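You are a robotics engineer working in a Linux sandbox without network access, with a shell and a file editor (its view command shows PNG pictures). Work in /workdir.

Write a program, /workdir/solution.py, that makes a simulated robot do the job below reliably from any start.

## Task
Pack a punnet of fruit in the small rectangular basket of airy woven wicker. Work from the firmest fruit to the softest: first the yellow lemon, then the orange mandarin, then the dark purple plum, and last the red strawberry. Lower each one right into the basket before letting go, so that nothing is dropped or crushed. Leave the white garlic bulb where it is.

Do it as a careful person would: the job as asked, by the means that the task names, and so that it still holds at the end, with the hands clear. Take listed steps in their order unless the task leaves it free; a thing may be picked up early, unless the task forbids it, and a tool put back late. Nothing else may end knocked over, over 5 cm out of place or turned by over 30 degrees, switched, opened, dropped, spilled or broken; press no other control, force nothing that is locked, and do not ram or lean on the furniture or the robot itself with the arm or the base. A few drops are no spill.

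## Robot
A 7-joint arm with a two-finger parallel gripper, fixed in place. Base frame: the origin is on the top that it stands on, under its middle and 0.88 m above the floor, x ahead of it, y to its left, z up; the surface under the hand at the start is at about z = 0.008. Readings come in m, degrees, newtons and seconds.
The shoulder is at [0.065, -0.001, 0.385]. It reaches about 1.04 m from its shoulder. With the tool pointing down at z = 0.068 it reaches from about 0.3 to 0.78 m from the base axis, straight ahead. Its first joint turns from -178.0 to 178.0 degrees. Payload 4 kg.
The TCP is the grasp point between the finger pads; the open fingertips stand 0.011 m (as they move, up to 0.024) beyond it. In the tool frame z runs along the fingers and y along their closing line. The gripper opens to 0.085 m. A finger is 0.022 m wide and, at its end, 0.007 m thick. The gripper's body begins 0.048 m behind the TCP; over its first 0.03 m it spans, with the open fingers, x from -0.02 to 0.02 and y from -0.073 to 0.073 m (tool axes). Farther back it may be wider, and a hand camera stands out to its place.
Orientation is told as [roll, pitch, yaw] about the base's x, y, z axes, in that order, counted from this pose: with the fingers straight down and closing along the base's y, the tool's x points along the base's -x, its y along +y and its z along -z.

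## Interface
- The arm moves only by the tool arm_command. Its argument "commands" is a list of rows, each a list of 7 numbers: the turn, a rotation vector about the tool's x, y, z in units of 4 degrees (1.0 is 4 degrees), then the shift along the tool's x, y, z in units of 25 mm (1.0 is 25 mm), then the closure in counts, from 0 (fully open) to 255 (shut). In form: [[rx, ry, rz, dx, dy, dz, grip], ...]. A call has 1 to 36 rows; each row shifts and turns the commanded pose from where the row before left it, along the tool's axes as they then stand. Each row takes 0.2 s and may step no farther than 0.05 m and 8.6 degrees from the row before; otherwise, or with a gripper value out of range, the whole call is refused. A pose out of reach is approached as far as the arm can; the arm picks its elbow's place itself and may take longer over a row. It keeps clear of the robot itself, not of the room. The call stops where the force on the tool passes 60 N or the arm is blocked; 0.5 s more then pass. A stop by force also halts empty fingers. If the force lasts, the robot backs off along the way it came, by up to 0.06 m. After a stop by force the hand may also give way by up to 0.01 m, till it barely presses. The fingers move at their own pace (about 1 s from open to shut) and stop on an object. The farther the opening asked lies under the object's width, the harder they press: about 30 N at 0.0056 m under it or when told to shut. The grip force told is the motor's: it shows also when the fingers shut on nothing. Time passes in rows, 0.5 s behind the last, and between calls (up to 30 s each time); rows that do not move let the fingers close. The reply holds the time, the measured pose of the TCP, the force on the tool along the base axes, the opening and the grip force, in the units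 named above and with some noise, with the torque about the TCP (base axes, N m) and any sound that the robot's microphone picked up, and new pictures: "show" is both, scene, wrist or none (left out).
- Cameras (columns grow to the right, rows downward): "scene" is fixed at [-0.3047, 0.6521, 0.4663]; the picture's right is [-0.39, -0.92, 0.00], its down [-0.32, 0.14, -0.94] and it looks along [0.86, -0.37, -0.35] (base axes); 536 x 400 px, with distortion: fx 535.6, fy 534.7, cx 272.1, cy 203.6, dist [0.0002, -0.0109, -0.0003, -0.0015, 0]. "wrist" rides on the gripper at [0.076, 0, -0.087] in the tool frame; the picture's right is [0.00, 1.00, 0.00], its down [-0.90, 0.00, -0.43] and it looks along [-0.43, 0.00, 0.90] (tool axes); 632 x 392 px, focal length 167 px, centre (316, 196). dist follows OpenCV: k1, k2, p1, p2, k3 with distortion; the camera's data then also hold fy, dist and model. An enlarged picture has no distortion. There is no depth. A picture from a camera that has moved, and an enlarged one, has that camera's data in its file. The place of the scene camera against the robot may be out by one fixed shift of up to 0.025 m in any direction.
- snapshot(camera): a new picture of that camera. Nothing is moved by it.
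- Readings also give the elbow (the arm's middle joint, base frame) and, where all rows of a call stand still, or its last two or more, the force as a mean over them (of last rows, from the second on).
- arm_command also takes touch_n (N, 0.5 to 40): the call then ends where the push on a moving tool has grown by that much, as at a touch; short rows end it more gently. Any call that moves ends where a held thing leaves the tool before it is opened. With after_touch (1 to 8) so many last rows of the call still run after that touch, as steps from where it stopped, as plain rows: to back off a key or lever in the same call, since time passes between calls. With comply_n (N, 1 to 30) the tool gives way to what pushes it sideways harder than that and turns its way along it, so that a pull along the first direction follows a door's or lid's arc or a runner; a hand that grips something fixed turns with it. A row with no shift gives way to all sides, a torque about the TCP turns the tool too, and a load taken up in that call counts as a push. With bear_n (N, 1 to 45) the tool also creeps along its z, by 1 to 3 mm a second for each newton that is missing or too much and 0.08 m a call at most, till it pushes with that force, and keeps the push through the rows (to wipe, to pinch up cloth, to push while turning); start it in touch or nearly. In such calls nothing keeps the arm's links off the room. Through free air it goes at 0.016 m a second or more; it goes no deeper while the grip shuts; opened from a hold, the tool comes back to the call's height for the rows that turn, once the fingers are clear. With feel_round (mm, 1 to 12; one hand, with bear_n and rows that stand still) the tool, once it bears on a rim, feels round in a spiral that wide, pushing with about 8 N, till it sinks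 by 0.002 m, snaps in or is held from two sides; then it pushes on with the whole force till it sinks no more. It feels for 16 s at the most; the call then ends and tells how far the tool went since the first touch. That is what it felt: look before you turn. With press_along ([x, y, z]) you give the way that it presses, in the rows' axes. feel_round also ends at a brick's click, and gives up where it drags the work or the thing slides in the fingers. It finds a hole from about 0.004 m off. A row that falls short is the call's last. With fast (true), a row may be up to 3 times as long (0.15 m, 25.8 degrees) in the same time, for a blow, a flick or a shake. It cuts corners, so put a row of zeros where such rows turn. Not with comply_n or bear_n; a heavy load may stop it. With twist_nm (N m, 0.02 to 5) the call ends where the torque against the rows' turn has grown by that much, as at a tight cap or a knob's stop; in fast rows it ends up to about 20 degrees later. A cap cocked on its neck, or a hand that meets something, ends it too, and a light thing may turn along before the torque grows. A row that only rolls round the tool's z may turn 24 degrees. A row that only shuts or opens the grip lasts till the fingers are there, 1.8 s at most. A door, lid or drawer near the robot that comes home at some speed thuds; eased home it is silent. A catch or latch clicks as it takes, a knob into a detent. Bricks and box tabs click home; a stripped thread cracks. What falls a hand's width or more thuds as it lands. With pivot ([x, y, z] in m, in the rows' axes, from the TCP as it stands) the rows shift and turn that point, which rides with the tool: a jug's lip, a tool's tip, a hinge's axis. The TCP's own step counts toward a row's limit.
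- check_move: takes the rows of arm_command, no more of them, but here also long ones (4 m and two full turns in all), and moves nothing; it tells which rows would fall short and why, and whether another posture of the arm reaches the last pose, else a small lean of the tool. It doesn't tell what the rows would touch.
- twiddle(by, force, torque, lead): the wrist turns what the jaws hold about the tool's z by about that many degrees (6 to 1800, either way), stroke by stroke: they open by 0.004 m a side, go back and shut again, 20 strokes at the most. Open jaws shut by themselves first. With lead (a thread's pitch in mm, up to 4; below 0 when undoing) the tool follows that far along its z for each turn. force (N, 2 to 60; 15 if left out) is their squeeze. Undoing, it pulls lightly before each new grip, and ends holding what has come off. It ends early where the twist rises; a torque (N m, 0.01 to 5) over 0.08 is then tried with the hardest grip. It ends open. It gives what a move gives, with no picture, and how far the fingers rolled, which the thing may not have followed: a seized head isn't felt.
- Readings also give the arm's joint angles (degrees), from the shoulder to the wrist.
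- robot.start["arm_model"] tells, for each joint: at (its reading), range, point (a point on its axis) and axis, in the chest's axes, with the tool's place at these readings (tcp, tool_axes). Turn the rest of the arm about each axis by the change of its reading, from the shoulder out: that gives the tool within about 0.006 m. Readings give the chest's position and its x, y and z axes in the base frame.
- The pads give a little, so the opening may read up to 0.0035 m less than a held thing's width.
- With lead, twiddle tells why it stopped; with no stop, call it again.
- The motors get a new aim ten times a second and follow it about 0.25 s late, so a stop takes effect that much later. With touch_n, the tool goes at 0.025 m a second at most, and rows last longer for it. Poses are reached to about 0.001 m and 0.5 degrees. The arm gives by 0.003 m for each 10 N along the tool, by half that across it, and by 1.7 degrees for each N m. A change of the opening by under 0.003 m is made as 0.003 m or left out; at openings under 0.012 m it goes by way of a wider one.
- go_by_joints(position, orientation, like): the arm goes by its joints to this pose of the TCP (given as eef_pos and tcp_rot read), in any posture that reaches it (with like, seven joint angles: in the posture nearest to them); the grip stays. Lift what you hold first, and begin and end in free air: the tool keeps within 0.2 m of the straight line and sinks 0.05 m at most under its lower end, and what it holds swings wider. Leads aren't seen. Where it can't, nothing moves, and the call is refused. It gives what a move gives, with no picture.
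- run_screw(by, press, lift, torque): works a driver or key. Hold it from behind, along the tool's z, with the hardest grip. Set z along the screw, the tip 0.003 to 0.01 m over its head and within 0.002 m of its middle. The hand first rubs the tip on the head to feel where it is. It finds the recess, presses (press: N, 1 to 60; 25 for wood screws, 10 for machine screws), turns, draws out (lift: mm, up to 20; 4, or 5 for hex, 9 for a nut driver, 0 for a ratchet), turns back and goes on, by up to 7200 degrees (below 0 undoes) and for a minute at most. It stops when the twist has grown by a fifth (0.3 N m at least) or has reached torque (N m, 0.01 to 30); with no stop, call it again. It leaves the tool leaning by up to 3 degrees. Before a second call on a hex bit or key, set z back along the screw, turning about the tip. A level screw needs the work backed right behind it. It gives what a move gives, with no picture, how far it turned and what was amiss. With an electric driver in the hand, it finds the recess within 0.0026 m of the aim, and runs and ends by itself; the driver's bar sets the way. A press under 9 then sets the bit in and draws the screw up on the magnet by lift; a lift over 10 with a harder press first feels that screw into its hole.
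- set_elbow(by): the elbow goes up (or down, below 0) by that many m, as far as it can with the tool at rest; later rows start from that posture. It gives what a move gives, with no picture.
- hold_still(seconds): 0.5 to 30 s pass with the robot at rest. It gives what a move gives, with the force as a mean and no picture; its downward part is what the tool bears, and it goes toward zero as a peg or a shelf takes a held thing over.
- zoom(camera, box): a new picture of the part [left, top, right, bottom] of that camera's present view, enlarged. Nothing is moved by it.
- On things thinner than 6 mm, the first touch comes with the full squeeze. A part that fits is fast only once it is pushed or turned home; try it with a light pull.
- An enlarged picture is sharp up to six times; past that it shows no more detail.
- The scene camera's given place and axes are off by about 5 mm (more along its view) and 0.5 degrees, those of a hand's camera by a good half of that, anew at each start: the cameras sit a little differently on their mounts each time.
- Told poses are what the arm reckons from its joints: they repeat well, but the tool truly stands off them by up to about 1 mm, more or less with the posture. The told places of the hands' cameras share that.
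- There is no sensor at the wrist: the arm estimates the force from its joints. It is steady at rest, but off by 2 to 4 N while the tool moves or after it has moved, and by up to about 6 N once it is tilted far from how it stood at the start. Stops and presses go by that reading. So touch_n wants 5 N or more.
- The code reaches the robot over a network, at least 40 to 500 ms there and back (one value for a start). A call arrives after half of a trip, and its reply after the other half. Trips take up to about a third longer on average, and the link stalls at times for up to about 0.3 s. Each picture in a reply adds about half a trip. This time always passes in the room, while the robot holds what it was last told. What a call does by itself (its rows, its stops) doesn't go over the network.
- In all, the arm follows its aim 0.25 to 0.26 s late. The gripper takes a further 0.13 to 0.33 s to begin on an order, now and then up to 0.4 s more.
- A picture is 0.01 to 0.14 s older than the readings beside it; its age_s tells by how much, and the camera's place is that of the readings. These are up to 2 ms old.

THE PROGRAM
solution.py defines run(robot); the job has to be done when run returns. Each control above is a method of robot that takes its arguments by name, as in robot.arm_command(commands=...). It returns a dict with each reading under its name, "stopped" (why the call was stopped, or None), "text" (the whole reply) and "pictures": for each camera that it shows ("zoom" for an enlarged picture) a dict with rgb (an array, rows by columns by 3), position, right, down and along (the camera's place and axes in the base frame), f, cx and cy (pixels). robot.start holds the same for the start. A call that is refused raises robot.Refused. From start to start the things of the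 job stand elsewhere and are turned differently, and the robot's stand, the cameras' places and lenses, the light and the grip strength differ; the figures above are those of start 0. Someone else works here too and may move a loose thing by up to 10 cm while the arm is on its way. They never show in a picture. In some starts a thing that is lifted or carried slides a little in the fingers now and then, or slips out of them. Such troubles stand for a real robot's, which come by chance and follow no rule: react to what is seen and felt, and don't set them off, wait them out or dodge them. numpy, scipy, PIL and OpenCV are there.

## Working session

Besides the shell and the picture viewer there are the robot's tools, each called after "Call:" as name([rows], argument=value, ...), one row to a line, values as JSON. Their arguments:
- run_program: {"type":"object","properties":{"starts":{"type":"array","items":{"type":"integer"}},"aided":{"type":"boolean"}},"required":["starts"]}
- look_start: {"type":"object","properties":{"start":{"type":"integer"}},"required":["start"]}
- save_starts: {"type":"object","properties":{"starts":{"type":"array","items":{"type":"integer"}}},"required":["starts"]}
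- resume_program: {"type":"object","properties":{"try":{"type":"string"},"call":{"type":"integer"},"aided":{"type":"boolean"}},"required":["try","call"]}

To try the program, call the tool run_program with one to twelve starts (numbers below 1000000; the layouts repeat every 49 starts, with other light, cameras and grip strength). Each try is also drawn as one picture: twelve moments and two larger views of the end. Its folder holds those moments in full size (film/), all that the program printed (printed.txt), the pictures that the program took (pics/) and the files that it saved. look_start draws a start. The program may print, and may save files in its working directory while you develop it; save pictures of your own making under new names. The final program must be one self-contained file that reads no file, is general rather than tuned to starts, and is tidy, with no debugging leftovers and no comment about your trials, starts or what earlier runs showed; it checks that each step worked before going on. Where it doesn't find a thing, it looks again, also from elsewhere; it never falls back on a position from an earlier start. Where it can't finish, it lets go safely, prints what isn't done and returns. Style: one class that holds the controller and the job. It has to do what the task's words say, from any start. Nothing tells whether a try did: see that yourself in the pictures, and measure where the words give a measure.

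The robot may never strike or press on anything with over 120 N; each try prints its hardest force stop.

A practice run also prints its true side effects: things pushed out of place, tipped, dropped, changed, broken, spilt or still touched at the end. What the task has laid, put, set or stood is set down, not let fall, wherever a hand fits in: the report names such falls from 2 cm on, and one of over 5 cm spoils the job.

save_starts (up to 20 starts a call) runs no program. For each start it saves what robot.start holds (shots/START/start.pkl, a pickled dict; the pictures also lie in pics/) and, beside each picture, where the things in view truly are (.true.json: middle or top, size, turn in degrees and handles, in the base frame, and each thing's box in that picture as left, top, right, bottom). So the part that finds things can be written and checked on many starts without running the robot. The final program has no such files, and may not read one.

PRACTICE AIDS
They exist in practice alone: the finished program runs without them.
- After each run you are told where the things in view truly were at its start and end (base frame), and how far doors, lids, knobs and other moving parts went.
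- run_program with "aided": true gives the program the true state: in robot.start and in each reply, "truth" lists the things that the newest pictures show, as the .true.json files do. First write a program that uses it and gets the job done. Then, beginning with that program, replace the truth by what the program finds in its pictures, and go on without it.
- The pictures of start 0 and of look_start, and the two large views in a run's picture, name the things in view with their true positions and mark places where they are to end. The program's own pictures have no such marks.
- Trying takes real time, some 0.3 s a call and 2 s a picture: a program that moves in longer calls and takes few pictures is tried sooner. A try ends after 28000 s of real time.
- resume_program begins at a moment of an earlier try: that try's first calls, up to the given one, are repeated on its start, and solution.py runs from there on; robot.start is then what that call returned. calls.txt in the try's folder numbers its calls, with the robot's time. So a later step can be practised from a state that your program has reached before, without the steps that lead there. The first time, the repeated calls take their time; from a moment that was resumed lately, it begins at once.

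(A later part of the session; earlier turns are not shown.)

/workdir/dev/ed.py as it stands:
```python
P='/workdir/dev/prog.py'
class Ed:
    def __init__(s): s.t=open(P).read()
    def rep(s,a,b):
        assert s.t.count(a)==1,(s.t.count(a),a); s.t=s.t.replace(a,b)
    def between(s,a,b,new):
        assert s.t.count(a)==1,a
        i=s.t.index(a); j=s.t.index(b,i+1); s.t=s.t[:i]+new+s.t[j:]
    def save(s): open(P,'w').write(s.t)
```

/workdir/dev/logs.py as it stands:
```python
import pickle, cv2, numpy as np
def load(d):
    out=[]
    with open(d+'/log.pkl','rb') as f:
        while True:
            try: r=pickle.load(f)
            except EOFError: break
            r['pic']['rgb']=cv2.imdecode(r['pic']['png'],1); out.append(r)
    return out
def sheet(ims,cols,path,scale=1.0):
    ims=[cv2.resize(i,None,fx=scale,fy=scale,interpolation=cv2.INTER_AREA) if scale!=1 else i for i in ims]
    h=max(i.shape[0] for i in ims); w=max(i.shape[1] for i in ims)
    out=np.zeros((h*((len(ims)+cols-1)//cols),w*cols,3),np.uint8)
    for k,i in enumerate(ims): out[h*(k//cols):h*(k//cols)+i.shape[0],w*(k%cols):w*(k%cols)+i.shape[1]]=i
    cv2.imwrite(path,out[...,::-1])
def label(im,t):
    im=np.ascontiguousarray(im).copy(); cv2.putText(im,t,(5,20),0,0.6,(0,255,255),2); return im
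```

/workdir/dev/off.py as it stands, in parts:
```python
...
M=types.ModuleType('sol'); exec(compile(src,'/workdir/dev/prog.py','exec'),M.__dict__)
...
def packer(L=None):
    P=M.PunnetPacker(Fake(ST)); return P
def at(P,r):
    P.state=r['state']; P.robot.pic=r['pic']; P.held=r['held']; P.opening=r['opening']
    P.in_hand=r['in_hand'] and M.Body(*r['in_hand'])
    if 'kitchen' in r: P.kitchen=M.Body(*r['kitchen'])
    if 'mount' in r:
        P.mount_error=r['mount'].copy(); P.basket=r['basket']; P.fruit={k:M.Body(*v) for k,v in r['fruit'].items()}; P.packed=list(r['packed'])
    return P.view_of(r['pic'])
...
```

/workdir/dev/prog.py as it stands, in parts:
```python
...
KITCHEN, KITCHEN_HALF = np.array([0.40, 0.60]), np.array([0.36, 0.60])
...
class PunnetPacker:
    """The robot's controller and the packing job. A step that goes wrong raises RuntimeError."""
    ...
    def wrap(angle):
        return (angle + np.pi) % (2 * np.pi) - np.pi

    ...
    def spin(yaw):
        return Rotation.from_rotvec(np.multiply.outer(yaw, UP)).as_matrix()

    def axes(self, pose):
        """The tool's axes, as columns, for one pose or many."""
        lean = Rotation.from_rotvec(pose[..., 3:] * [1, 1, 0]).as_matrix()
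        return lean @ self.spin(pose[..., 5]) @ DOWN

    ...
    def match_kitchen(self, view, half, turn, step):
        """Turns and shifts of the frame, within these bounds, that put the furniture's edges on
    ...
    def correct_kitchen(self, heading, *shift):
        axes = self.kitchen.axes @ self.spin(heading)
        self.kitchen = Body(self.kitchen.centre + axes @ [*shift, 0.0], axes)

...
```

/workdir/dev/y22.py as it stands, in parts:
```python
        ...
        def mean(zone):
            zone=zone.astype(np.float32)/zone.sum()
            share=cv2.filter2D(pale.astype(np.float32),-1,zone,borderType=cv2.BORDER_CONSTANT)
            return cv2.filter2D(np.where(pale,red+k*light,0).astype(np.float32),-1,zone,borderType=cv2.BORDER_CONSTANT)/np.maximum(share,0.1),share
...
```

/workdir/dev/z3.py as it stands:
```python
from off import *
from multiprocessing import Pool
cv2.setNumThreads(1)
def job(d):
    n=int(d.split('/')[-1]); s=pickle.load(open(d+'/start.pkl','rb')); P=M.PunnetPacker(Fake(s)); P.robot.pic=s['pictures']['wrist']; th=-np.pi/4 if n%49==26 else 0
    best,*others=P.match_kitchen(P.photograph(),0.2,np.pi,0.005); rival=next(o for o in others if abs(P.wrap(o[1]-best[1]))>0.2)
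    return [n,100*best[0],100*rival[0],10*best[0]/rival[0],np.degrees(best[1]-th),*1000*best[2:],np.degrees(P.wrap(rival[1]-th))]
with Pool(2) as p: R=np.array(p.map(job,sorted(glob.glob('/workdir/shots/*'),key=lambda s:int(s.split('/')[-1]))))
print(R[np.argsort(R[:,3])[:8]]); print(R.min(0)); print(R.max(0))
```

View /workdir/pics/refine.png

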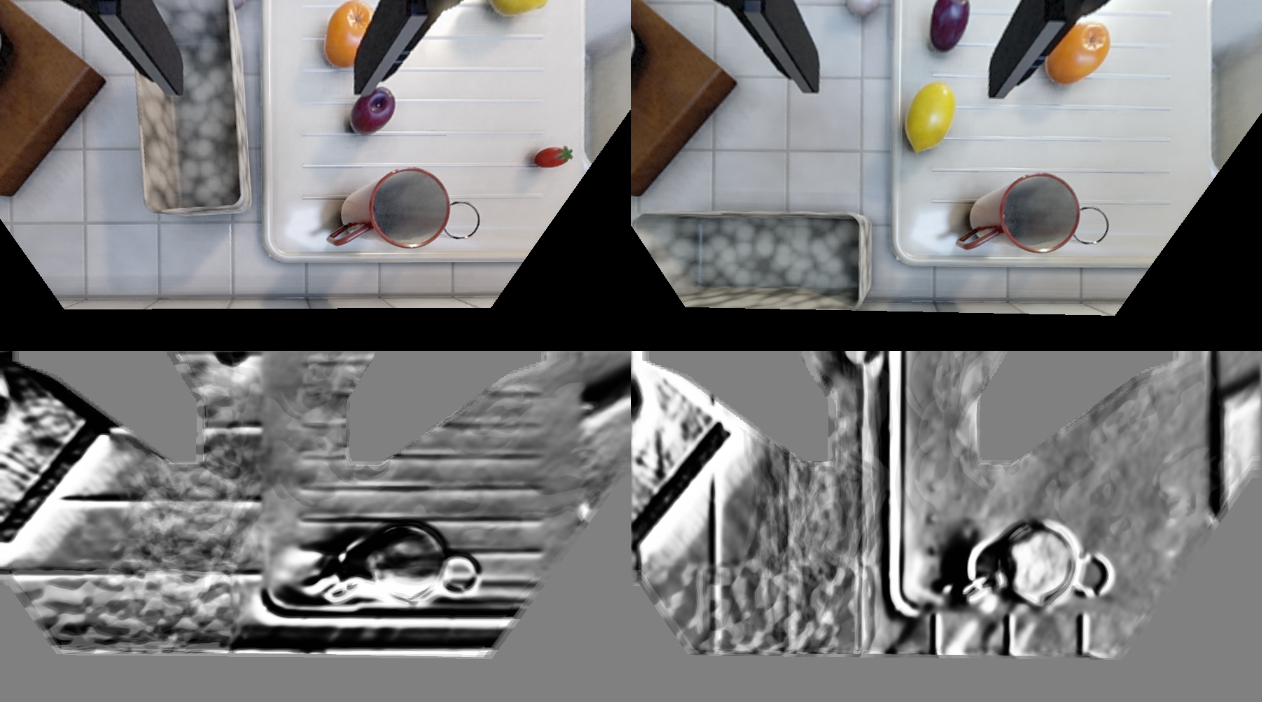

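```bash
cd /workdir; cat > dev/e18.py <<'EOF'
import sys; sys.path.insert(0,'/workdir/dev')
from ed import Ed
e=Ed()
e.between('KITCHEN_EDGES = [','KITCHEN, KITCHEN_HALF =','''KITCHEN_EDGES = [
    (0, 0.719, 0.00, 1.00, -1), (0, 0.734, 0.00, 1.00, 1),   # the foot of the wall
    (0, 0.048, 0.38, 1.20, 1),                               # the counter's front
    (1, 0.119, 0.12, 0.60, -1), (1, 0.129, 0.12, 0.60, 1),   # two joints between its tiles
    (1, 0.226, 0.12, 0.60, -1), (1, 0.236, 0.12, 0.60, 1),
    (0, 0.182, 0.31, 1.20, -1), (0, 0.195, 0.31, 1.20, 1),   # the sink unit's front, back and end
    (0, 0.675, 0.30, 0.90, -1), (0, 0.685, 0.30, 0.90, 1),
    (1, 0.264, 0.22, 0.64, -1), (1, 0.276, 0.22, 0.64, 1),
    (0, 0.402, 0.34, 0.66, -1), (0, 0.448, 0.34, 0.66, -1),  # the drainboard's middle grooves
    (0, 0.494, 0.34, 0.66, -1), (0, 0.539, 0.34, 0.66, -1),
    (0, 0.273, 0.76, 0.91, -1), (0, 0.540, 0.77, 0.92, 1),   # the small basin
    (1, 0.733, 0.30, 0.52, -1), (1, 0.940, 0.30, 0.52, 1),
    (0, 0.243, 1.03, 1.20, -1), (1, 0.991, 0.30, 0.58, -1),  # the large basin
]
''')
e.save()
EOF
python3 dev/e18.py; cd dev; cat > z7.py <<'EOF'
from off import *
from multiprocessing import Pool
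cv2.setNumThreads(1)
def err(k,th):
    h=np.arctan2(k.axes[1,0],k.axes[0,0]); R=M.PunnetPacker.spin(th)
    return [np.degrees(M.PunnetPacker.wrap(h-th))]+[1000*x for p in ([0.724,0.1,0],[0.724,0.6,0]) for x in ((k.centre+k.axes@p)@R-p)[:2]]
def job(d):
    n=int(d.split('start')[1]); th=-np.pi/4 if n%49==26 else 0
    L=load(d); P=packer(); r=[q for q in L if q['tag'] in ('find_kitchen','prepare')][1]
    best,*others=P.match_kitchen(at(P,r),0.2,np.pi,0.005); rival=next(o for o in others if abs(P.wrap(o[1]-best[1]))>0.2); P.correct_kitchen(*best[1:]); e0=err(P.kitchen,th)
    r=[q for q in L if q['tag']=='refine_kitchen'][0]; r['kitchen']=tuple(P.kitchen)
    t=time.time(); b=P.match_kitchen(at(P,r),0.025,0.03,0.001)[0]; P.correct_kitchen(*b[1:])
    return [n,100*best[0],100*rival[0],*e0,100*b[0],*err(P.kitchen,th),time.time()-t]
with Pool(2) as p: R=np.array(p.map(job,sorted(glob.glob('/workdir/runs/038_*'))))
print(R); print(R.mean(0)); print(R.std(0))
EOF
time python3 z7.py; time timeout 400 python3 z3.py
```

```text
[[ 10.   37.8  14.4  -0.9  -3.4  -0.8   4.1  -0.9  30.7   0.9   6.8   4.1  -0.7   4.    2.3]
 [124.   40.8  13.7  -0.6  -8.8   2.   -3.2   2.   38.7  -1.   -9.3  -3.3  -0.6  -3.4   2.4]
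 [ 14.   28.6  11.5  -0.9  -8.5  -0.7  -1.   -0.8  33.9  -0.2   0.4   0.9   1.9   0.9   2.2]
 [152.   28.9  13.9  -0.9  -8.5  -5.6  -1.   -5.7  30.8   0.7   3.    3.1  -3.    3.1   2.2]
 [164.   31.3  14.8  -0.9  -8.4 -10.3  -0.9 -10.3  31.3  -0.2   2.5   2.4   4.    2.4   2.3]
 [ 21.   31.7  11.2  -0.9  -8.5  -0.8  -1.   -0.9  27.1  -0.2  -2.6   0.9  -1.1   0.9   2.3]
 [ 22.   32.7  15.1  -0.9  -3.5  -5.8   4.   -5.9  36.2   0.3   8.5   1.5   5.5   1.5   2.2]
 [ 25.   32.8  11.7   0.   -5.   -5.   -5.   -5.   35.1  -1.2  -6.7  -5.1   3.8  -5.3   2.2]
 [ 26.   46.3  12.4  -0.6  -8.8  -3.1  -3.1  -3.1  37.3   0.6   6.2   2.3   1.4   2.3   2.2]
 [ 29.   29.   14.6  -0.9  -8.5  -5.7  -1.   -5.8  28.6  -0.3  -1.3   0.7   1.7   0.7   2.1]
 [348.   35.6  14.8  -0.9 -13.1  -5.2  -5.5  -5.3  29.2  -0.3   0.1  -6.8   3.1  -6.8   2.1]
 [  7.   37.1  13.9  -0.9  -8.4  -0.8  -0.9  -0.9  29.2   0.2   4.9   0.3   3.4   0.3   2.2]]
[78.5 34.4 13.5 -0.8 -7.8 -3.5 -1.2 -3.5 32.3 -0.1  1.   0.1  1.6  0.   2.2]
[98.3  5.2  1.4  0.2  2.5  3.2  2.8  3.2  3.6  0.6  5.2  3.2  2.4  3.2  0.1]
[[  5.   24.5  15.   16.4   1.7  15.  -10.  -90.4]
 [ 31.   29.9  17.8  16.8   0.    0.   -5.   89.6]
 [152.   23.4  13.5  17.4   3.4  20.  -10.  -89.6]
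 [  3.   31.7  18.   17.6   0.   -5.   -5.  -89.6]
 [262.   33.9  19.1  17.8   0.    0.   -5.  -89.6]
 [  6.   27.   14.9  18.2   0.   -5.    5.  -89.6]
 [ 10.   28.9  15.8  18.3   0.    0.    5.  -89.6]
 [ 98.   29.   15.7  18.5   0.9  10.  -10.  -89.6]]
[   0.    23.4    8.9   16.4   -0.9  -10.   -10.  -124.9]
[397.   56.9  19.1  52.5   3.4  20.    5.   90.6]
real	0m33.236s
user	1m0.541s
sys	0m3.999s

real	1m55.423s
user	3m30.302s
sys	0m12.392s
```

```bash
cd /workdir; wc -l dev/prog.py; sed -n 1,330p dev/prog.py
```

```text
1369 dev/prog.py
"""Pack a lemon, a mandarin, a plum and a strawberry into a wicker basket, firmest first.

A pose is a 6-vector: the TCP's place (m), the hand's lean (a level rotation vector, rad)
and its yaw (rad). A basket is (x, y, heading). All places are in the kitchen's frame, which is
found from the pictures: x points to the back wall, y along it to the sink, z up from the counter.
"""
from collections import namedtuple
from functools import partial
from itertools import product

import cv2
import numpy as np
from scipy.optimize import least_squares
from scipy.spatial.transform import Rotation

# radii: half length, width and height (m); outline: the ellipsoid that looks most like it (m);
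# hues: ranges of its colours (deg), with their least saturation and their chroma in the shade;
# depth: how far the fingertips reach past its middle (m);
# under: how far under its width the jaws are asked to close (m). Much more would crush it; with
# much less the jaws take it for empty air and push through with all their force;
# slot: its place along and across the basket (m), and the hand's turn, roll and pitch there (deg).
Kind = namedtuple("Kind", "radii outline hues saturation chroma depth under slot")
Body = namedtuple("Body", "centre axes")
Post = namedtuple("Post", "centre radius top")
View = namedtuple("View", "rgb origin axes focal centre covered")

FRUIT = {
    "lemon": Kind(np.array([0.0425, 0.029, 0.028]), np.array([0.0385, 0.0275, 0.027]),
                  [(34, 62)], 0.55, 70, 0.013, 0.007, (-0.072, 0.0, 0, -17, 0)),
    "mandarin": Kind(np.array([0.031, 0.031, 0.023]), np.array([0.0303, 0.0303, 0.0275]),
                     [(10, 31)], 0.6, 50, 0.011, 0.007, (0.064, -0.014, 0, 13, 0)),
    "plum": Kind(np.array([0.0255, 0.024, 0.0265]), np.array([0.0247, 0.0232, 0.0275]),
                 [(255, 355)], 0.35, 5, 0.013, 0.0075, (0.005, 0.020, 14, 0, 6)),
    "strawberry": Kind(np.array([0.0145, 0.013, 0.0135]), np.array([0.0136, 0.0124, 0.0142]),
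                       [(-8, 11), (60, 140)], 0.5, 10, 0.009, 0.0053, (-0.006, -0.025, 0, 0, 0)),
}

BASKET_HALF = np.array([0.125, 0.055])
BASKET_CORNER = 0.015
BASKET_WALL = 0.004
BASKET_RIM = 0.070
VESSELS = {"mug": (0.036, 0.108), "glass": (0.022, 0.063)}  # the rim's radius and level
GARLIC_RADIUS = 0.024

# Straight edges of the built-in furniture: the axis that each lies across, its place on that axis,
# its two ends on the other axis, and whether the picture grows brighter (1) or darker (-1) there.
KITCHEN_EDGES = [
    (0, 0.719, 0.00, 1.00, -1), (0, 0.734, 0.00, 1.00, 1),   # the foot of the wall
    (0, 0.048, 0.38, 1.20, 1),                               # the counter's front
    (1, 0.119, 0.12, 0.60, -1), (1, 0.129, 0.12, 0.60, 1),   # two joints between its tiles
    (1, 0.226, 0.12, 0.60, -1), (1, 0.236, 0.12, 0.60, 1),
    (0, 0.182, 0.31, 1.20, -1), (0, 0.195, 0.31, 1.20, 1),   # the sink unit's front, back and end
    (0, 0.675, 0.30, 0.90, -1), (0, 0.685, 0.30, 0.90, 1),
    (1, 0.264, 0.22, 0.64, -1), (1, 0.276, 0.22, 0.64, 1),
    (0, 0.402, 0.34, 0.66, -1), (0, 0.448, 0.34, 0.66, -1),  # the drainboard's middle grooves
    (0, 0.494, 0.34, 0.66, -1), (0, 0.539, 0.34, 0.66, -1),
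    (0, 0.273, 0.76, 0.91, -1), (0, 0.540, 0.77, 0.92, 1),   # the small basin
    (1, 0.733, 0.30, 0.52, -1), (1, 0.940, 0.30, 0.52, 1),
    (0, 0.243, 1.03, 1.20, -1), (1, 0.991, 0.30, 0.58, -1),  # the large basin
]
KITCHEN, KITCHEN_HALF = np.array([0.40, 0.60]), np.array([0.36, 0.60])

# The working area's middle and half size, the drainboard's level, the back wall, the near lower
# corner of the window frame that stands out from it, and the highest TCP level at which the arm
# passes under the hood over the corner, with its elbow swung out by so much.
COUNTER, COUNTER_HALF = np.array([0.43, 0.42]), np.array([0.29, 0.40])
BOARD_Z = 0.008
WALL_X = 0.724
WINDOW = np.array([0.698, 0.21, 0.31])
LOW_Z = 0.17
SWING = np.radians(68)

STAGE = np.array([0.27, 0.43, 0.32])
WALL_VIEW = np.array([0.55, 0.29, 0.19, 0.0, 0.0, np.pi])
SURVEY = np.array([0.45, 0.37, 0.38, 0.0, 0.0, np.pi])
SURVEY_JOINTS = np.array([77.0, 53.0, 86.0, 67.0, -53.0, 101.0, -8.0])
SURVEY_SHIFTS = [(0.0, 0.0, 0.0), (-0.11, 0.02, -0.03), (0.0, 0.17, -0.08), (-0.1, 0.18, -0.1)]
RESTING = [0.02, 0.02, 0.0003]  # the doubt about the place of a fruit that lies at a known level
MAX_OPENING = 0.085
RELEASE_GAP = 0.0065
DOWN = np.diag([-1.0, 1.0, -1.0])
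UP = np.array([0.0, 0.0, 1.0])


class PunnetPacker:
    """The robot's controller and the packing job. A step that goes wrong raises RuntimeError."""

    def __init__(self, robot):
        self.robot = robot
        self.state = robot.start
        self.opening = MAX_OPENING
        self.random = np.random.default_rng(0)

        model = robot.start["arm_model"]
        joints = np.array(model["point"] + [model["tcp"]]) + robot.start["chest position"]
        self.base_shoulder = joints[1]
        self.upper_arm, self.forearm, self.hand_length = np.linalg.norm(
            np.diff(joints[[1, 3, 5, 7]], axis=0), axis=1)

        self.kitchen = Body(np.zeros(3), np.eye(3))  # its origin and axes in the base frame
        self.basket = None
        self.slot_signs = None
        self.posts = {}
        self.fruit = {}
        self.packed = []
        self.fallen = set()
        self.held = None
        self.in_hand = None
        self.shown_in_hand = None
        self.taken_from = None
        self.failed_grasps = []
        self.blocked_descents = 0
        self.retakes = 0
        self.bumps = 0

        self.mount_error = np.zeros(3)
        tool, view = self.axes(self.pose), self.view_of(robot.start["pictures"]["wrist"])
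        self.tool_view = view._replace(origin=(view.origin - self.pose[:3]) @ tool,
                                       axes=tool.T @ view.axes)

    # ------------------------------------------------------------------ geometry

    @staticmethod
    def wrap(angle):
        return (angle + np.pi) % (2 * np.pi) - np.pi

    @staticmethod
    def unit(vector):
        return vector / np.maximum(np.linalg.norm(vector, axis=-1, keepdims=True), 1e-12)

    @staticmethod
    def spin(yaw):
        return Rotation.from_rotvec(np.multiply.outer(yaw, UP)).as_matrix()

    def axes(self, pose):
        """The tool's axes, as columns, for one pose or many."""
        lean = Rotation.from_rotvec(pose[..., 3:] * [1, 1, 0]).as_matrix()
        return lean @ self.spin(pose[..., 5]) @ DOWN

    def pose_of(self, place, axes):
        fingers = axes[..., 2]
        lean = self.unit(np.cross(fingers, UP)) * np.arccos(np.clip(-fingers[..., 2:], -1, 1))
        level = Rotation.from_rotvec(-lean).as_matrix() @ axes @ DOWN
        yaw = np.arctan2(level[..., 1, 0], level[..., 0, 0])
        return np.concatenate([place, lean[..., :2], yaw[..., None]], axis=-1)

    def from_base(self, point):
        return (point - self.kitchen.centre) @ self.kitchen.axes

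    @property
    def shoulder(self):
        return self.from_base(self.base_shoulder)

    @property
    def pose(self):
        turn = Rotation.from_euler("xyz", self.state["tcp_rot"], degrees=True).as_matrix()
        axes = self.kitchen.axes.T @ turn @ DOWN
        return self.pose_of(self.from_base(self.state["eef_pos"]), axes)

    def backed(self, pose, distance):
        """The pose drawn back along the fingers."""
        moved = pose.copy()
        moved[..., :3] -= self.axes(pose)[..., 2] * np.asarray(distance)[..., None]
        return moved

    def raised(self, pose, height):
        """The pose drawn back along the fingers till the TCP is at that height."""
        return self.backed(pose, (pose[..., 2] - height) / self.axes(pose)[..., 2, 2])

    def in_basket_frame(self, points):
        return (points - [*self.basket[:2], 0.0]) @ self.spin(self.basket[2])

    def from_basket_frame(self, points):
        return points @ self.spin(self.basket[2]).T + [*self.basket[:2], 0.0]

    def inside_basket(self, point):
        return bool(np.all(np.abs(self.in_basket_frame(point)[:2]) < BASKET_HALF))

    # ------------------------------------------------------------------ the arm

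    def arm_frame(self, pose):
        """The wrist's place and distance, and the axes out to it, to the left and up."""
        wrist = self.backed(pose, self.hand_length)[..., :3]
        span = np.linalg.norm(wrist - self.shoulder, axis=-1, keepdims=True)
        out = (wrist - self.shoulder) / span
        left = self.unit(np.cross(UP, out))
        return wrist, span, out, left, np.cross(out, left)

    def swing(self):
        """How far the elbow is swung out to the left, about the line from shoulder to wrist."""
        _, _, _, left, up = self.arm_frame(self.pose)
        elbow = self.from_base(self.state["elbow"]) - self.shoulder
        return np.arctan2(elbow @ left, elbow @ up)

    def elbow_at(self, pose, swing):
        _, span, out, left, up = self.arm_frame(pose)
        along = (span ** 2 + self.upper_arm ** 2 - self.forearm ** 2) / (2 * span)
        aside = np.sqrt(np.maximum(self.upper_arm ** 2 - along ** 2, 0.0))
        return self.shoulder + along * out + aside * (np.cos(swing) * up + np.sin(swing) * left)

    def last_joint(self, pose, swing=SWING):
        """The angle that the arm's last joint takes at a pose."""
        axes = self.axes(pose)
        forearm = self.arm_frame(pose)[0] - self.elbow_at(pose, swing)
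        hinge = np.cross(forearm, axes[..., 2])
        return np.arctan2(np.sum(hinge * axes[..., 0], -1), -np.sum(hinge * axes[..., 1], -1))

    def strain(self, pose):
        """Zero where the arm takes a pose with ease; grows near its limits of reach and turn."""
        span = self.arm_frame(pose)[1][..., 0]
        joint = self.last_joint(pose)
        too_far = np.maximum(span - (self.upper_arm + self.forearm - 0.014), 0.0)
        too_near = np.maximum(0.28 - span, 0.0)
        twisted = np.maximum(joint - np.radians(150), 0) + np.maximum(-joint - np.radians(160), 0)
        return too_far + too_near + 0.03 * twisted

    def counts(self):
        return int(np.clip(round(255 * (1 - self.opening / MAX_OPENING)), 0, 255))

    def command(self, rows, **options):
        self.state = self.robot.arm_command(commands=np.asarray(rows, float).tolist(), **options)
        if self.held and (self.state["stopped"] or not self.grips()):
            self.rest()
            self.confirm_hold()

    def rest(self, seconds=0.5):
        self.state = self.robot.hold_still(seconds=seconds)

    @staticmethod
    def line(start, goal, step=0.03):
        """Poses one row apart from start to goal."""
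        change = goal - start
        turn = np.linalg.norm(change[3:5]) + abs(change[5])
        count = int(np.ceil(max(np.linalg.norm(change[:3]) / step, turn / np.radians(7.5), 1)))
        return start + np.linspace(0, 1, count + 1)[1:, None] * change

    def follow(self, path, **options):
        """Run along the poses; returns why the arm stopped, or None."""
        for first in range(0, len(path), 30):
            poses = np.vstack([self.pose, path[first:first + 30]])
            axes = self.axes(poses)
            back = axes[:-1].transpose(0, 2, 1)
            turns = Rotation.from_matrix(back @ axes[1:]).as_rotvec(degrees=True) / 4
            shifts = np.einsum("nij,nj->ni", back, np.diff(poses[:, :3], axis=0)) / 0.025
            if np.linalg.norm(turns[0]) > 2.1 or np.linalg.norm(shifts[0]) > 1.95:
                return "it fell short"
            grip = np.full((len(turns), 1), self.counts())
            self.command(np.hstack([turns, shifts, grip]), **options)
            if self.state["stopped"]:
                return self.state["stopped"]
        return None

    def off_by(self, goal):
        """The way from the present pose to the goal, turning the short way round."""
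        change = goal - self.pose
        change[5] = self.wrap(change[5])
        return change

    def way_to(self, goal, step=0.03):
        return self.line(self.pose, self.pose + self.off_by(goal), step)

    def glide(self, path):
        """Run along poses in free air; if something is in the way, back off from it."""
        trail = np.vstack([self.pose, path])
        stopped = self.follow(path)
        if stopped:
            self.bumps += 1
            gaps = [np.linalg.norm(self.off_by(pose) * [1, 1, 1, 0.3, 0.3, 0.1]) for pose in trail]
            self.follow(self.way_to(trail[max(np.argmin(gaps) - 2, 0)], 0.015))
            raise RuntimeError(f"the arm was stopped: {stopped}")

    def arrive(self, goal):
        """Go straight to a pose in free air, and make sure of it."""
        for _ in range(3):
            change = self.off_by(goal)
            if np.linalg.norm(change[:3]) < 0.0015 and np.linalg.norm(change[3:]) < 0.012:
                return
            self.glide(self.way_to(goal))
        if np.linalg.norm(self.off_by(goal)[:3]) > 0.005:
            raise RuntimeError("a pose was out of reach")

    def feel_down(self, goal, step):
        """Go gently to a pose; False if something is in the way."""
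        for _ in range(4):
            before = np.array(self.state["force"])
            if not self.follow(self.way_to(goal, step), touch_n=6.0):
                return True
            left = np.linalg.norm(self.off_by(goal)[:3])
            if left < 0.002:
                return True
            if np.linalg.norm(self.state["force"] - before) > 3.5:
                return False
        return False

    def keep_elbow_out(self):
        """Restore the elbow's swing, here or else in mid counter, where it has more room."""
        for place in (None, SURVEY[:2]):
            if abs(self.swing() - SWING) < np.radians(9):
                return
            if place is not None:
                self.travel(np.r_[place, self.pose[2], 0.0, 0.0, self.pose[5]])
            rise = self.elbow_at(self.pose, SWING)[2] - self.elbow_at(self.pose, self.swing())[2]
            if abs(rise) > 0.015:
                self.state = self.robot.set_elbow(by=float(rise))

    def travel(self, goal):
        """Cross the counter: over what stands on it, under the hood, turning away from the wall."""
        start, goal = self.pose, goal.copy()
        joint_now = np.radians(self.state["joint angles"][6])
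        joint_turn = self.last_joint(goal) - joint_now
        goal[5] = start[5] + joint_turn - self.wrap(joint_turn - (goal[5] - start[5]))

        paths = [self.path_over(start, goal, self.travel_height() + extra, WALL_X - off_wall)
                 for extra in (0.0, VESSELS["mug"][1] - BASKET_RIM) for off_wall in (0.0, 0.13)]
        self.glide(next(filter(self.is_free, paths), paths[-1]))
        self.arrive(goal)

    def path_over(self, start, goal, level, farthest):
        stops = [start]
        for end in (start, goal):
            over = self.raised(end, max(min(end[2], LOW_Z), level))
            over[0] = min(over[0], farthest)
            stops.append(over)
        stops.append(goal)
        return np.vstack([self.line(a, b) for a, b in zip(stops, stops[1:])
                          if np.abs(a - b).max() > 0.002] or [goal])

    def is_free(self, path):
        room = self.room_clearance(self.placed_points(path, self.hand_and_load()))
        return room.min() > min(0.015, room[0] - 0.002, room[-1] - 0.002)
```

```bash
cd /workdir; sed -n 330,720p dev/prog.py
```

```text
        return room.min() > min(0.015, room[0] - 0.002, room[-1] - 0.002)

    def travel_height(self):
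        """The TCP level at which the fingers and their load pass over the basket and the fruit."""
        hang = 0.025
        if self.held:
            hang = max(hang, self.in_hand.centre[2] + FRUIT[self.held].radii[1] + 0.004)
        return BASKET_RIM + 0.018 + hang

    def leave_corner(self):
        """Bring the hand out from under the hood, half unwinding its last joint."""
        away = self.pose
        away[5] += (np.arctan2(STAGE[1], STAGE[0]) - np.arctan2(away[1], away[0])
                    - 0.5 * np.radians(self.state["joint angles"][6]))
        away[:3] = STAGE
        self.arrive(away)

    def take_posture(self):
        """Go to the survey pose, with the elbow swung out to the left."""
        origin, axes = self.kitchen
        like = np.radians(SURVEY_JOINTS)
        like[0] += np.arctan2(axes[1, 0], axes[0, 0])
        if self.state["joint angles"][1] < 0:
            like[:3] = like[0] - np.pi, -like[1], like[2] - np.pi
        turn = Rotation.from_matrix(axes @ self.axes(SURVEY) @ DOWN)
        self.state = self.robot.go_by_joints(
            position=(origin + axes @ SURVEY[:3]).tolist(),
            orientation=turn.as_euler("xyz", degrees=True).tolist(),
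            like=np.degrees(self.wrap(like)).tolist())
        if self.state["stopped"] or self.swing() < SWING / 2:
            raise RuntimeError("the elbow did not swing out")

    # ------------------------------------------------------------------ the gripper

    @staticmethod
    def tip_reach(opening):
        """How far the fingertips stand beyond the TCP."""
        return np.sqrt(0.0572 ** 2 - (opening / 2 - 0.005) ** 2) - 0.032

    def set_opening(self, opening):
        """Drive the fingers to an opening and wait till they are there or rest on something."""
        self.opening = float(np.clip(opening, 0.0, MAX_OPENING))
        self.state = self.robot.arm_command(commands=[[0, 0, 0, 0, 0, 0, self.counts()]])
        for _ in range(4):
            width = self.state["grip_width"]
            if abs(width - self.opening) < 0.001 and self.state["grasp_force"] < 1.0:
                return
            self.rest()
            if abs(self.state["grip_width"] - width) < 0.0003:
                return

    def grips(self):
        return self.state["grasp_force"] > 1.5

    def squeeze(self, name, width):
        """Close on a fruit in one go, since each further closing would add to the dent."""
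        self.set_opening(width - FRUIT[name].under)
        self.rest()
        return self.grips()

    def confirm_hold(self):
        """Make sure that the fruit is still in the hand; if not, let it come to rest."""
        if not self.grips():
            name, self.held, self.retakes = self.held, None, 3
            self.fallen.add(name)
            self.rest(1.5)
            raise RuntimeError(f"the {name} slipped out of the fingers")

    # ------------------------------------------------------------------ clearances

    def hand_points(self, opening):
        """Points on the hand's skin, in the tool frame."""
        half, tip = opening / 2, self.tip_reach(opening)
        # Along a finger's back: out from the pad, up from the tip, half its width.
        edge = np.array([(0, 0, 11), (7, 0, 11), (12.5, 5, 9), (14.5, 35, 9), (15.6, 39, 11),
                         (21, 42, 13.5), (28, 45, 13.5), (32, 51, 13.5), (32, 57, 13.5),
                         (max(36, 66.5 - 1000 * half), 98, 13.5)]) / 1000
        run = np.r_[0, np.cumsum(np.linalg.norm(np.diff(edge[:, :2], axis=0), axis=1))]
        marks = np.union1d(run, np.arange(0.0, run[-1], 0.007))
        finger = [[np.interp(mark, run, column) for column in edge.T] for mark in marks]
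        finger += [(0.007, up, 0.011) for up in (0.01, 0.02, 0.03)]
        finger += [(0.008, up, 0.018) for up in (0.043, 0.055, 0.07)]
        points = [(x * wide, y * (half + out), tip - up)
                  for out, up, wide in finger for x in (-1, 1) for y in (-1, 1)]
        for x_range, wide, z_range in (((-0.055, -0.03), 0.02, (-0.075, -0.12)),
                                       ((0.06, 0.097), 0.018, (-0.075, -0.11)),
                                       ((0.03, 0.077), 0.047, (-0.14, -0.165))):
            points += [(x, y, z) for x in x_range for y in (-wide, wide) for z in z_range]
        points += [(0.046 * np.cos(a), 0.046 * np.sin(a), z)
                   for a in np.arange(8) * np.pi / 4 for z in (-0.1, -0.2, -0.31)]
        return np.array(points)

    @staticmethod
    def skin(name, body, count=100):
        """Points spread evenly over a fruit."""
        index = np.arange(count) + 0.5
        z, angle = 1 - 2 * index / count, 2.39996 * index
        ball = np.column_stack([np.sqrt(1 - z * z) * np.cos(angle),
                                np.sqrt(1 - z * z) * np.sin(angle), z])
        return body.centre + (ball * FRUIT[name].radii) @ body.axes.T

    def hand_and_load(self):
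        points = self.hand_points(self.opening)
        return np.vstack([points, self.skin(self.held, self.in_hand)]) if self.held else points

    def placed_points(self, poses, points, sweep=(0.0,)):
        """Tool-frame points at each pose, and on the way in along the fingers."""
        swept = np.vstack([points - back * UP for back in sweep])
        return swept @ self.axes(poses).transpose(0, 2, 1) + poses[:, None, :3]

    @staticmethod
    def prism_distance(outside, above):
        """Signed distance from an upright prism, given those from its outline and its top."""
        return np.where((outside > 0) & (above > 0), np.hypot(outside, above),
                        np.maximum(outside, above))

    def outline_distance(self, points):
        """Signed level distance from the basket's outline, positive outside."""
        over = np.abs(self.in_basket_frame(points)[..., :2]) - (BASKET_HALF - BASKET_CORNER)
        along, across = over[..., 0], over[..., 1]
        return self.prism_distance(along, across) - BASKET_CORNER

    def basket_clearance(self, points, inside):
        outline = self.outline_distance(points)
        level = -outline - BASKET_WALL if inside else outline
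        return self.prism_distance(level, points[..., 2] - BASKET_RIM).min(-1)

    def room_clearance(self, points):
        distance = np.minimum(WALL_X - points[..., 0], np.max(WINDOW - points, axis=-1))
        for post in self.posts.values():
            level = np.linalg.norm(points[..., :2] - post.centre, axis=-1) - post.radius
            distance = np.minimum(distance, self.prism_distance(level, points[..., 2] - post.top))
        return distance.min(-1)

    def fruit_clearance(self, points, but):
        least = np.full(len(points), 0.1)
        for name, body in self.fruit.items():
            if name != but and np.linalg.norm(points[:, 0] - body.centre, axis=1).min() < 0.2:
                radii = FRUIT[name].radii + 0.0005
                scaled = (points - body.centre) @ (body.axes / radii)
                size = np.linalg.norm(scaled, axis=-1)
                distance = size * (size - 1) / np.linalg.norm(scaled / radii, axis=-1)
                least = np.minimum(least, distance.min(-1))
        return least

    @staticmethod
    def soft_least(values, softness=0.0015):
        return -softness * np.logaddexp.reduce(-np.array(values) / softness, axis=0)

    # ------------------------------------------------------------------ planning

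    @staticmethod
    def half_height(name, axes):
        return np.linalg.norm(axes[..., 2, :] * FRUIT[name].radii, axis=-1)

    @staticmethod
    def width_along(name, body, direction):
        return 2 * np.linalg.norm(direction @ body.axes * FRUIT[name].radii, axis=-1)

    def grasp_poses(self, name, choices):
        """The hand round a fruit, for each choice of lean, yaw and shift across the fingers."""
        kind = FRUIT[name]
        poses = np.hstack([np.tile(self.fruit[name].centre, (len(choices), 1)), choices[:, :3]])
        poses[:, :3] += np.einsum("nij,nj->ni", self.axes(poses)[..., :2], choices[:, 3:])
        return self.backed(poses, self.tip_reach(2 * kind.radii[1]) - kind.depth)

    def release_pitch(self, name):
        """How far the hand will lean about its closing line when it sets this fruit down."""
        kind = FRUIT[name]
        width = 2 * kind.radii[1]
        in_hand = Body((self.tip_reach(width) - kind.depth) * UP, DOWN)
        release, _ = self.plan_release(name, in_hand, width, self.plan_basket_view()[5])
        return release[3:5] @ self.spin(release[5])[:2, 1]

    def judge_grasps(self, name, pitch, gap, choices):
        """The cost, the clearance and the pose of each choice, with the jaws that much too wide."""
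        body, poses = self.fruit[name], self.grasp_poses(name, choices)
        above, inside = self.raised(poses, self.hover_height(name)), self.inside_basket(body.centre)
        hand = self.hand_points(2 * FRUIT[name].radii[1] + gap)
        points = self.placed_points(poses, hand, (0.0, 0.015, 0.04))
        ground = body.centre[2] - self.half_height(name, body.axes)
        room = np.minimum(self.room_clearance(points),
                          self.room_clearance(self.placed_points(above, hand)))
        clear = self.soft_least([
            np.full(len(poses), 0.014), self.fruit_clearance(points, name),
            self.basket_clearance(points, inside), 3 * (room - 0.008),
            0.006 + 3 * (points[..., 2].min(-1) - ground - 0.002)])

        sight = self.placed_points(poses, np.linspace(self.tool_view.origin, 0.01 * UP, 20))
        hidden = 0.0 if inside else np.maximum(0.01 - self.basket_clearance(sight, False), 0.0)
        tilt = np.linalg.norm(poses[:, 3:5] - pitch * self.spin(poses[:, 5])[:, :2, 1], axis=1)
        wrist_turn = np.abs(self.last_joint(poses) - np.radians(self.state["joint angles"][6]))
        closing = self.axes(poses)[..., 1]
        skew = np.abs(closing @ body.axes[:, 0])
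        cost = (6 * np.maximum(0.002 - clear, 0.0) - clear - 0.6 * gap + 2 * hidden
                + 3 * (self.strain(poses) + self.strain(above)) + 0.0006 * wrist_turn
                + 0.012 * tilt + 0.02 * np.abs(closing[:, 2]) + np.abs(choices[:, 3:]).sum(1))
        if name == "lemon":
            cost += 0.03 * skew + 0.5 * np.maximum(skew - 0.3, 0.0)
        if name == "plum":
            cost += 0.03 * skew + 0.02 * tilt
        for pose in self.failed_grasps:
            cost += 0.02 * np.cos(poses[:, 5] - pose[5]) ** 8
        return cost, clear, poses

    def plan_grasp(self, name, pitch):
        """The pose to take a fruit from, best at that pitch, its clearance and the opening."""
        body = self.fruit[name]
        outward = np.arctan2(*(body.centre - self.shoulder)[1::-1])
        leans = [(size * np.sin(outward + way), -size * np.cos(outward + way))
                 for size, way in [(np.radians(size), 0.0) for size in range(0, 46, 3)]
                 + [(0.25, way) for way in np.arange(1, 8) * np.pi / 4]]
        if name == "lemon":
            length = np.arctan2(body.axes[1, 0], body.axes[0, 0])
            yaws = length + np.radians([-16, -8, 0, 8, 16, 164, 172, 180, 188, 196])
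        else:
            yaws = self.pose[5] + np.radians(np.arange(0, 360, 10))
        choices = np.array([(*lean, yaw, 0.0, 0.0)
                            for yaw in yaws for lean in [*leans, pitch * self.spin(yaw)[:2, 1]]])

        options = []
        for gap in (0.014, 0.007):
            judge = partial(self.judge_grasps, name, pitch, gap)
            verdict = judge(choices)
            best = np.argmin(verdict[0])
            option = [part[best] for part in verdict]
            if option[1] < 0.002:
                span = np.array([0.8, 0.8, np.inf, 0.004, 0.4 * gap])
                option = self.search(judge, choices[best], np.minimum(span / 2, 0.2), span)
            options.append((*option, gap))
        _, clear, pose, gap = min(options, key=lambda option: option[0])
        if self.strain(pose) > 0.012:
            raise LookupError(f"the {name} is out of reach")
        return pose, clear, self.width_along(name, body, self.axes(pose)[:, 1]) + gap

    def hover_height(self, name):
        return max(self.fruit[name].centre[2] + 0.1, BASKET_RIM + 0.05)

    def plan_basket_view(self, turn=np.pi / 2):
        """A pose, turned so from the basket's heading, that brings the camera over its middle."""
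        poses, cost = [], []
        shifts = np.arange(0.075, -0.06, -0.015)
        for yaw in self.basket[2] + turn + np.array([-np.pi, 0.0]):
            ahead, left = self.spin(yaw).T[:2, :2]
            for shift, aside, lean in product(shifts, (0, -0.03, 0.03), (0, 0.2)):
                place = self.basket[:2] + shift * ahead + aside * left
                poses.append([*place, 0.155, *-lean * left, yaw])
                cost.append(0.05 * (abs(aside) - shift) + 0.002 * lean - 0.003 * ahead.sum())
        poses = np.array(poses)
        room = self.room_clearance(self.placed_points(poses, self.hand_and_load()))
        return poses[np.argmin(cost + 0.3 * self.strain(poses) - np.minimum(room, 0.025))]

    def slot_for(self, name):
        """The fruit's usual place in the basket, with the plum's side towards the wall."""
        along, across, turn, roll, pitch = FRUIT[name].slot
        end, side = self.slot_signs
        return np.array([end * along, side * across,
                         *np.radians([end * side * turn, end * roll, side * pitch])])

    def release_poses(self, name, in_hand, choices, flip):
        """The hand's poses that stand a held fruit on the basket's floor at these choices."""
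        along, across, turn, roll, pitch = choices.T
        tilt = Rotation.from_euler("xyz", np.column_stack([roll, pitch, turn - np.pi / 2]))
        axes = self.spin(self.basket[2]) @ tilt.as_matrix() @ self.spin(flip) @ DOWN
        fruit_axes = axes @ in_hand.axes
        height = BASKET_WALL + self.half_height(name, fruit_axes)
        centres = self.from_basket_frame(np.column_stack([along, across, height]))
        return self.pose_of(centres - axes @ in_hand.centre, axes), fruit_axes

    def plan_release(self, name, in_hand, width, yaw):
        """The pose, facing about that way, that sets a fruit down with most room, and that room."""
        slot = self.slot_for(name)
        flip = np.pi * (np.cos(yaw - self.basket[2] + np.pi / 2) < 0)
        hand, load = self.hand_points(width + RELEASE_GAP), self.skin(name, in_hand)

        def judge(choices):
            poses, fruit_axes = self.release_poses(name, in_hand, choices, flip)
            fingers = self.placed_points(poses, hand, (0.0, 0.012, 0.03))
            fruit = self.placed_points(poses, load, (0.0, 0.015, 0.035))
            clear = self.soft_least([
                self.basket_clearance(fingers, True), self.fruit_clearance(fingers, name),
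                self.basket_clearance(fruit, True) + 0.002,
                self.fruit_clearance(fruit, name) + 0.002, self.room_clearance(fingers) - 0.005,
                0.008 + 3 * (fingers[..., 2].min(-1) - BASKET_WALL - 0.003)], 0.0008)
            stray = np.linalg.norm(choices[:, :2] - slot[:2], axis=1)
            cost = (np.logaddexp(0, (0.007 - clear) / 0.001) * 0.001
                    + 0.6 * np.minimum(stray, 0.008) * (name != "strawberry") + 0.03 * stray
                    + 0.002 * np.linalg.norm(choices[:, 2:] - slot[2:], axis=1)
                    + 0.012 * (1 - fruit_axes[:, 2, 2]) + self.strain(poses))
            return cost, clear, poses

        span = np.array([0.09, 0.035, 1.2, 0.35, 0.4])
        results = [self.search(judge, slot, 0.2 * span, span)]
        if results[0][1] < 0.003:
            seeds = self.random.uniform(-span, span, (1500, 5)) * [1, 1, 1, 0.7, 0.5]
            costs = np.concatenate([judge(part)[0] for part in np.split(seeds, 6)])
            results += [self.search(judge, seeds[index], 0.15 * span, span)
                        for index in np.argsort(costs)[:4]]
        _, clear, pose = min(results, key=lambda result: result[0])
        return pose, clear

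    def search(self, judge, mean, spread, span):
        """Cross-entropy search for the cheapest choice within the span."""
        best = mean
        for _ in range(14):
            choices = np.clip(self.random.normal(mean, spread, (90, len(mean))), -span, span)
            choices[0] = best
            verdict = judge(choices)
            order = np.argsort(verdict[0])
            best, elite = choices[order[0]], choices[order[:12]]
            mean, spread = elite.mean(0), 0.5 * spread + 0.5 * elite.std(0)
        return [part[order[0]] for part in verdict]

    # ------------------------------------------------------------------ pictures

    @staticmethod
    def corners(half):
        return np.array([(x, y, z) for x in (-1, 1) for y in (-1, 1) for z in (-1, 1)]) * half

    @staticmethod
    def project(view, points):
        """The pixels at which points show."""
        seen = (points - view.origin) @ view.axes
        return view.focal * seen[..., :2] / np.maximum(seen[..., 2:], 0.005) + view.centre

    @staticmethod
    def sample(image, pixels):
        """An image's values at these pixels; not a number outside it."""
        spots = pixels.reshape(-1, pixels.shape[-2], 2).astype(np.float32)
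        values = cv2.remap(image, spots, None, cv2.INTER_LINEAR, borderValue=(np.nan,) * 4)
        return values.reshape(pixels.shape[:-1] + image.shape[2:])

    def photograph(self, points=None):
        """A picture from the hand's camera, enlarged to frame the points if any are given."""
        if points is None:
            return self.view_of(self.robot.snapshot(camera="wrist")["pictures"]["wrist"])
        wide, tool = self.tool_view, self.axes(self.pose)
        pixels = self.project(wide, (points - self.pose[:3]) @ tool)
        frame = np.array(wide.rgb.shape[1::-1])
        low = np.clip(pixels.min(0), 0, frame - 40)
        box = np.r_[low, np.clip(pixels.max(0), low + 40, frame)].astype(int).tolist()
        return self.view_of(self.robot.zoom(camera="wrist", box=box)["pictures"]["zoom"])

    def view_of(self, picture):
        """A picture with its camera's data, and which of its pixels the hand covers."""
        tool = self.axes(self.pose)
        view = View(picture["rgb"].astype(np.float32),
                    self.from_base(picture["position"]) + tool @ self.mount_error,
                    (np.array([picture[axis] for axis in ("right", "down", "along")])
                     @ self.kitchen.axes).T,
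                    picture["f"], np.array([picture["cx"], picture["cy"]]) - 0.5,
                    np.zeros(picture["rgb"].shape[:2], np.uint8))
        hand = self.hand_points(self.state["grip_width"])
        hand = hand[(np.abs(hand[:, 0]) < 0.02) & (hand[:, 2] > -0.09)]
        palm = self.corners([0.02, 0.07, 0.025]) - [0.0, 0.0, 0.072]
        for side in (-1, 1):
            finger = hand[side * hand[:, 1] > 0]
            pad = finger[:, 2] > finger[:, 2].max() - 0.044
            knuckle = finger[:, 2] < finger[:, 2].max() - 0.036
            for part in (finger[pad], finger[knuckle], palm):
                self.cover(view, self.pose[:3] + part @ tool.T)
        return view

    def cover(self, view, points):
        """Mark the part of a picture that a convex thing covers."""
        pixels = np.clip(self.project(view, points), -5000, 5000).astype(np.int32)
        hull = cv2.convexHull(pixels)
        cv2.fillConvexPoly(view.covered, hull, 1)
        cv2.polylines(view.covered, [hull], True, 1, max(int(0.02 * view.focal), 1))

    def without_load(self, view):
        if self.held:
            self.cover(view, self.skin(self.held, self.held_body()))
        return view

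    @staticmethod
    def uncovered(view, image):
        return np.where(view.covered, np.nan, image).astype(np.float32)

    @staticmethod
    def blur(image, sigma):
        return cv2.GaussianBlur(image, (0, 0), sigma)

    @staticmethod
    def zone_mean(flat, zone, least_share):
        """The mean over a zone round each point, and the share of that zone that is seen."""
        kernel = zone.astype(np.float32) / zone.sum()
        total, share = (cv2.filter2D(part, -1, kernel, borderType=cv2.BORDER_CONSTANT)
                        for part in (np.nan_to_num(flat), np.isfinite(flat).astype(np.float32)))
        return total / np.maximum(share, least_share), share
```

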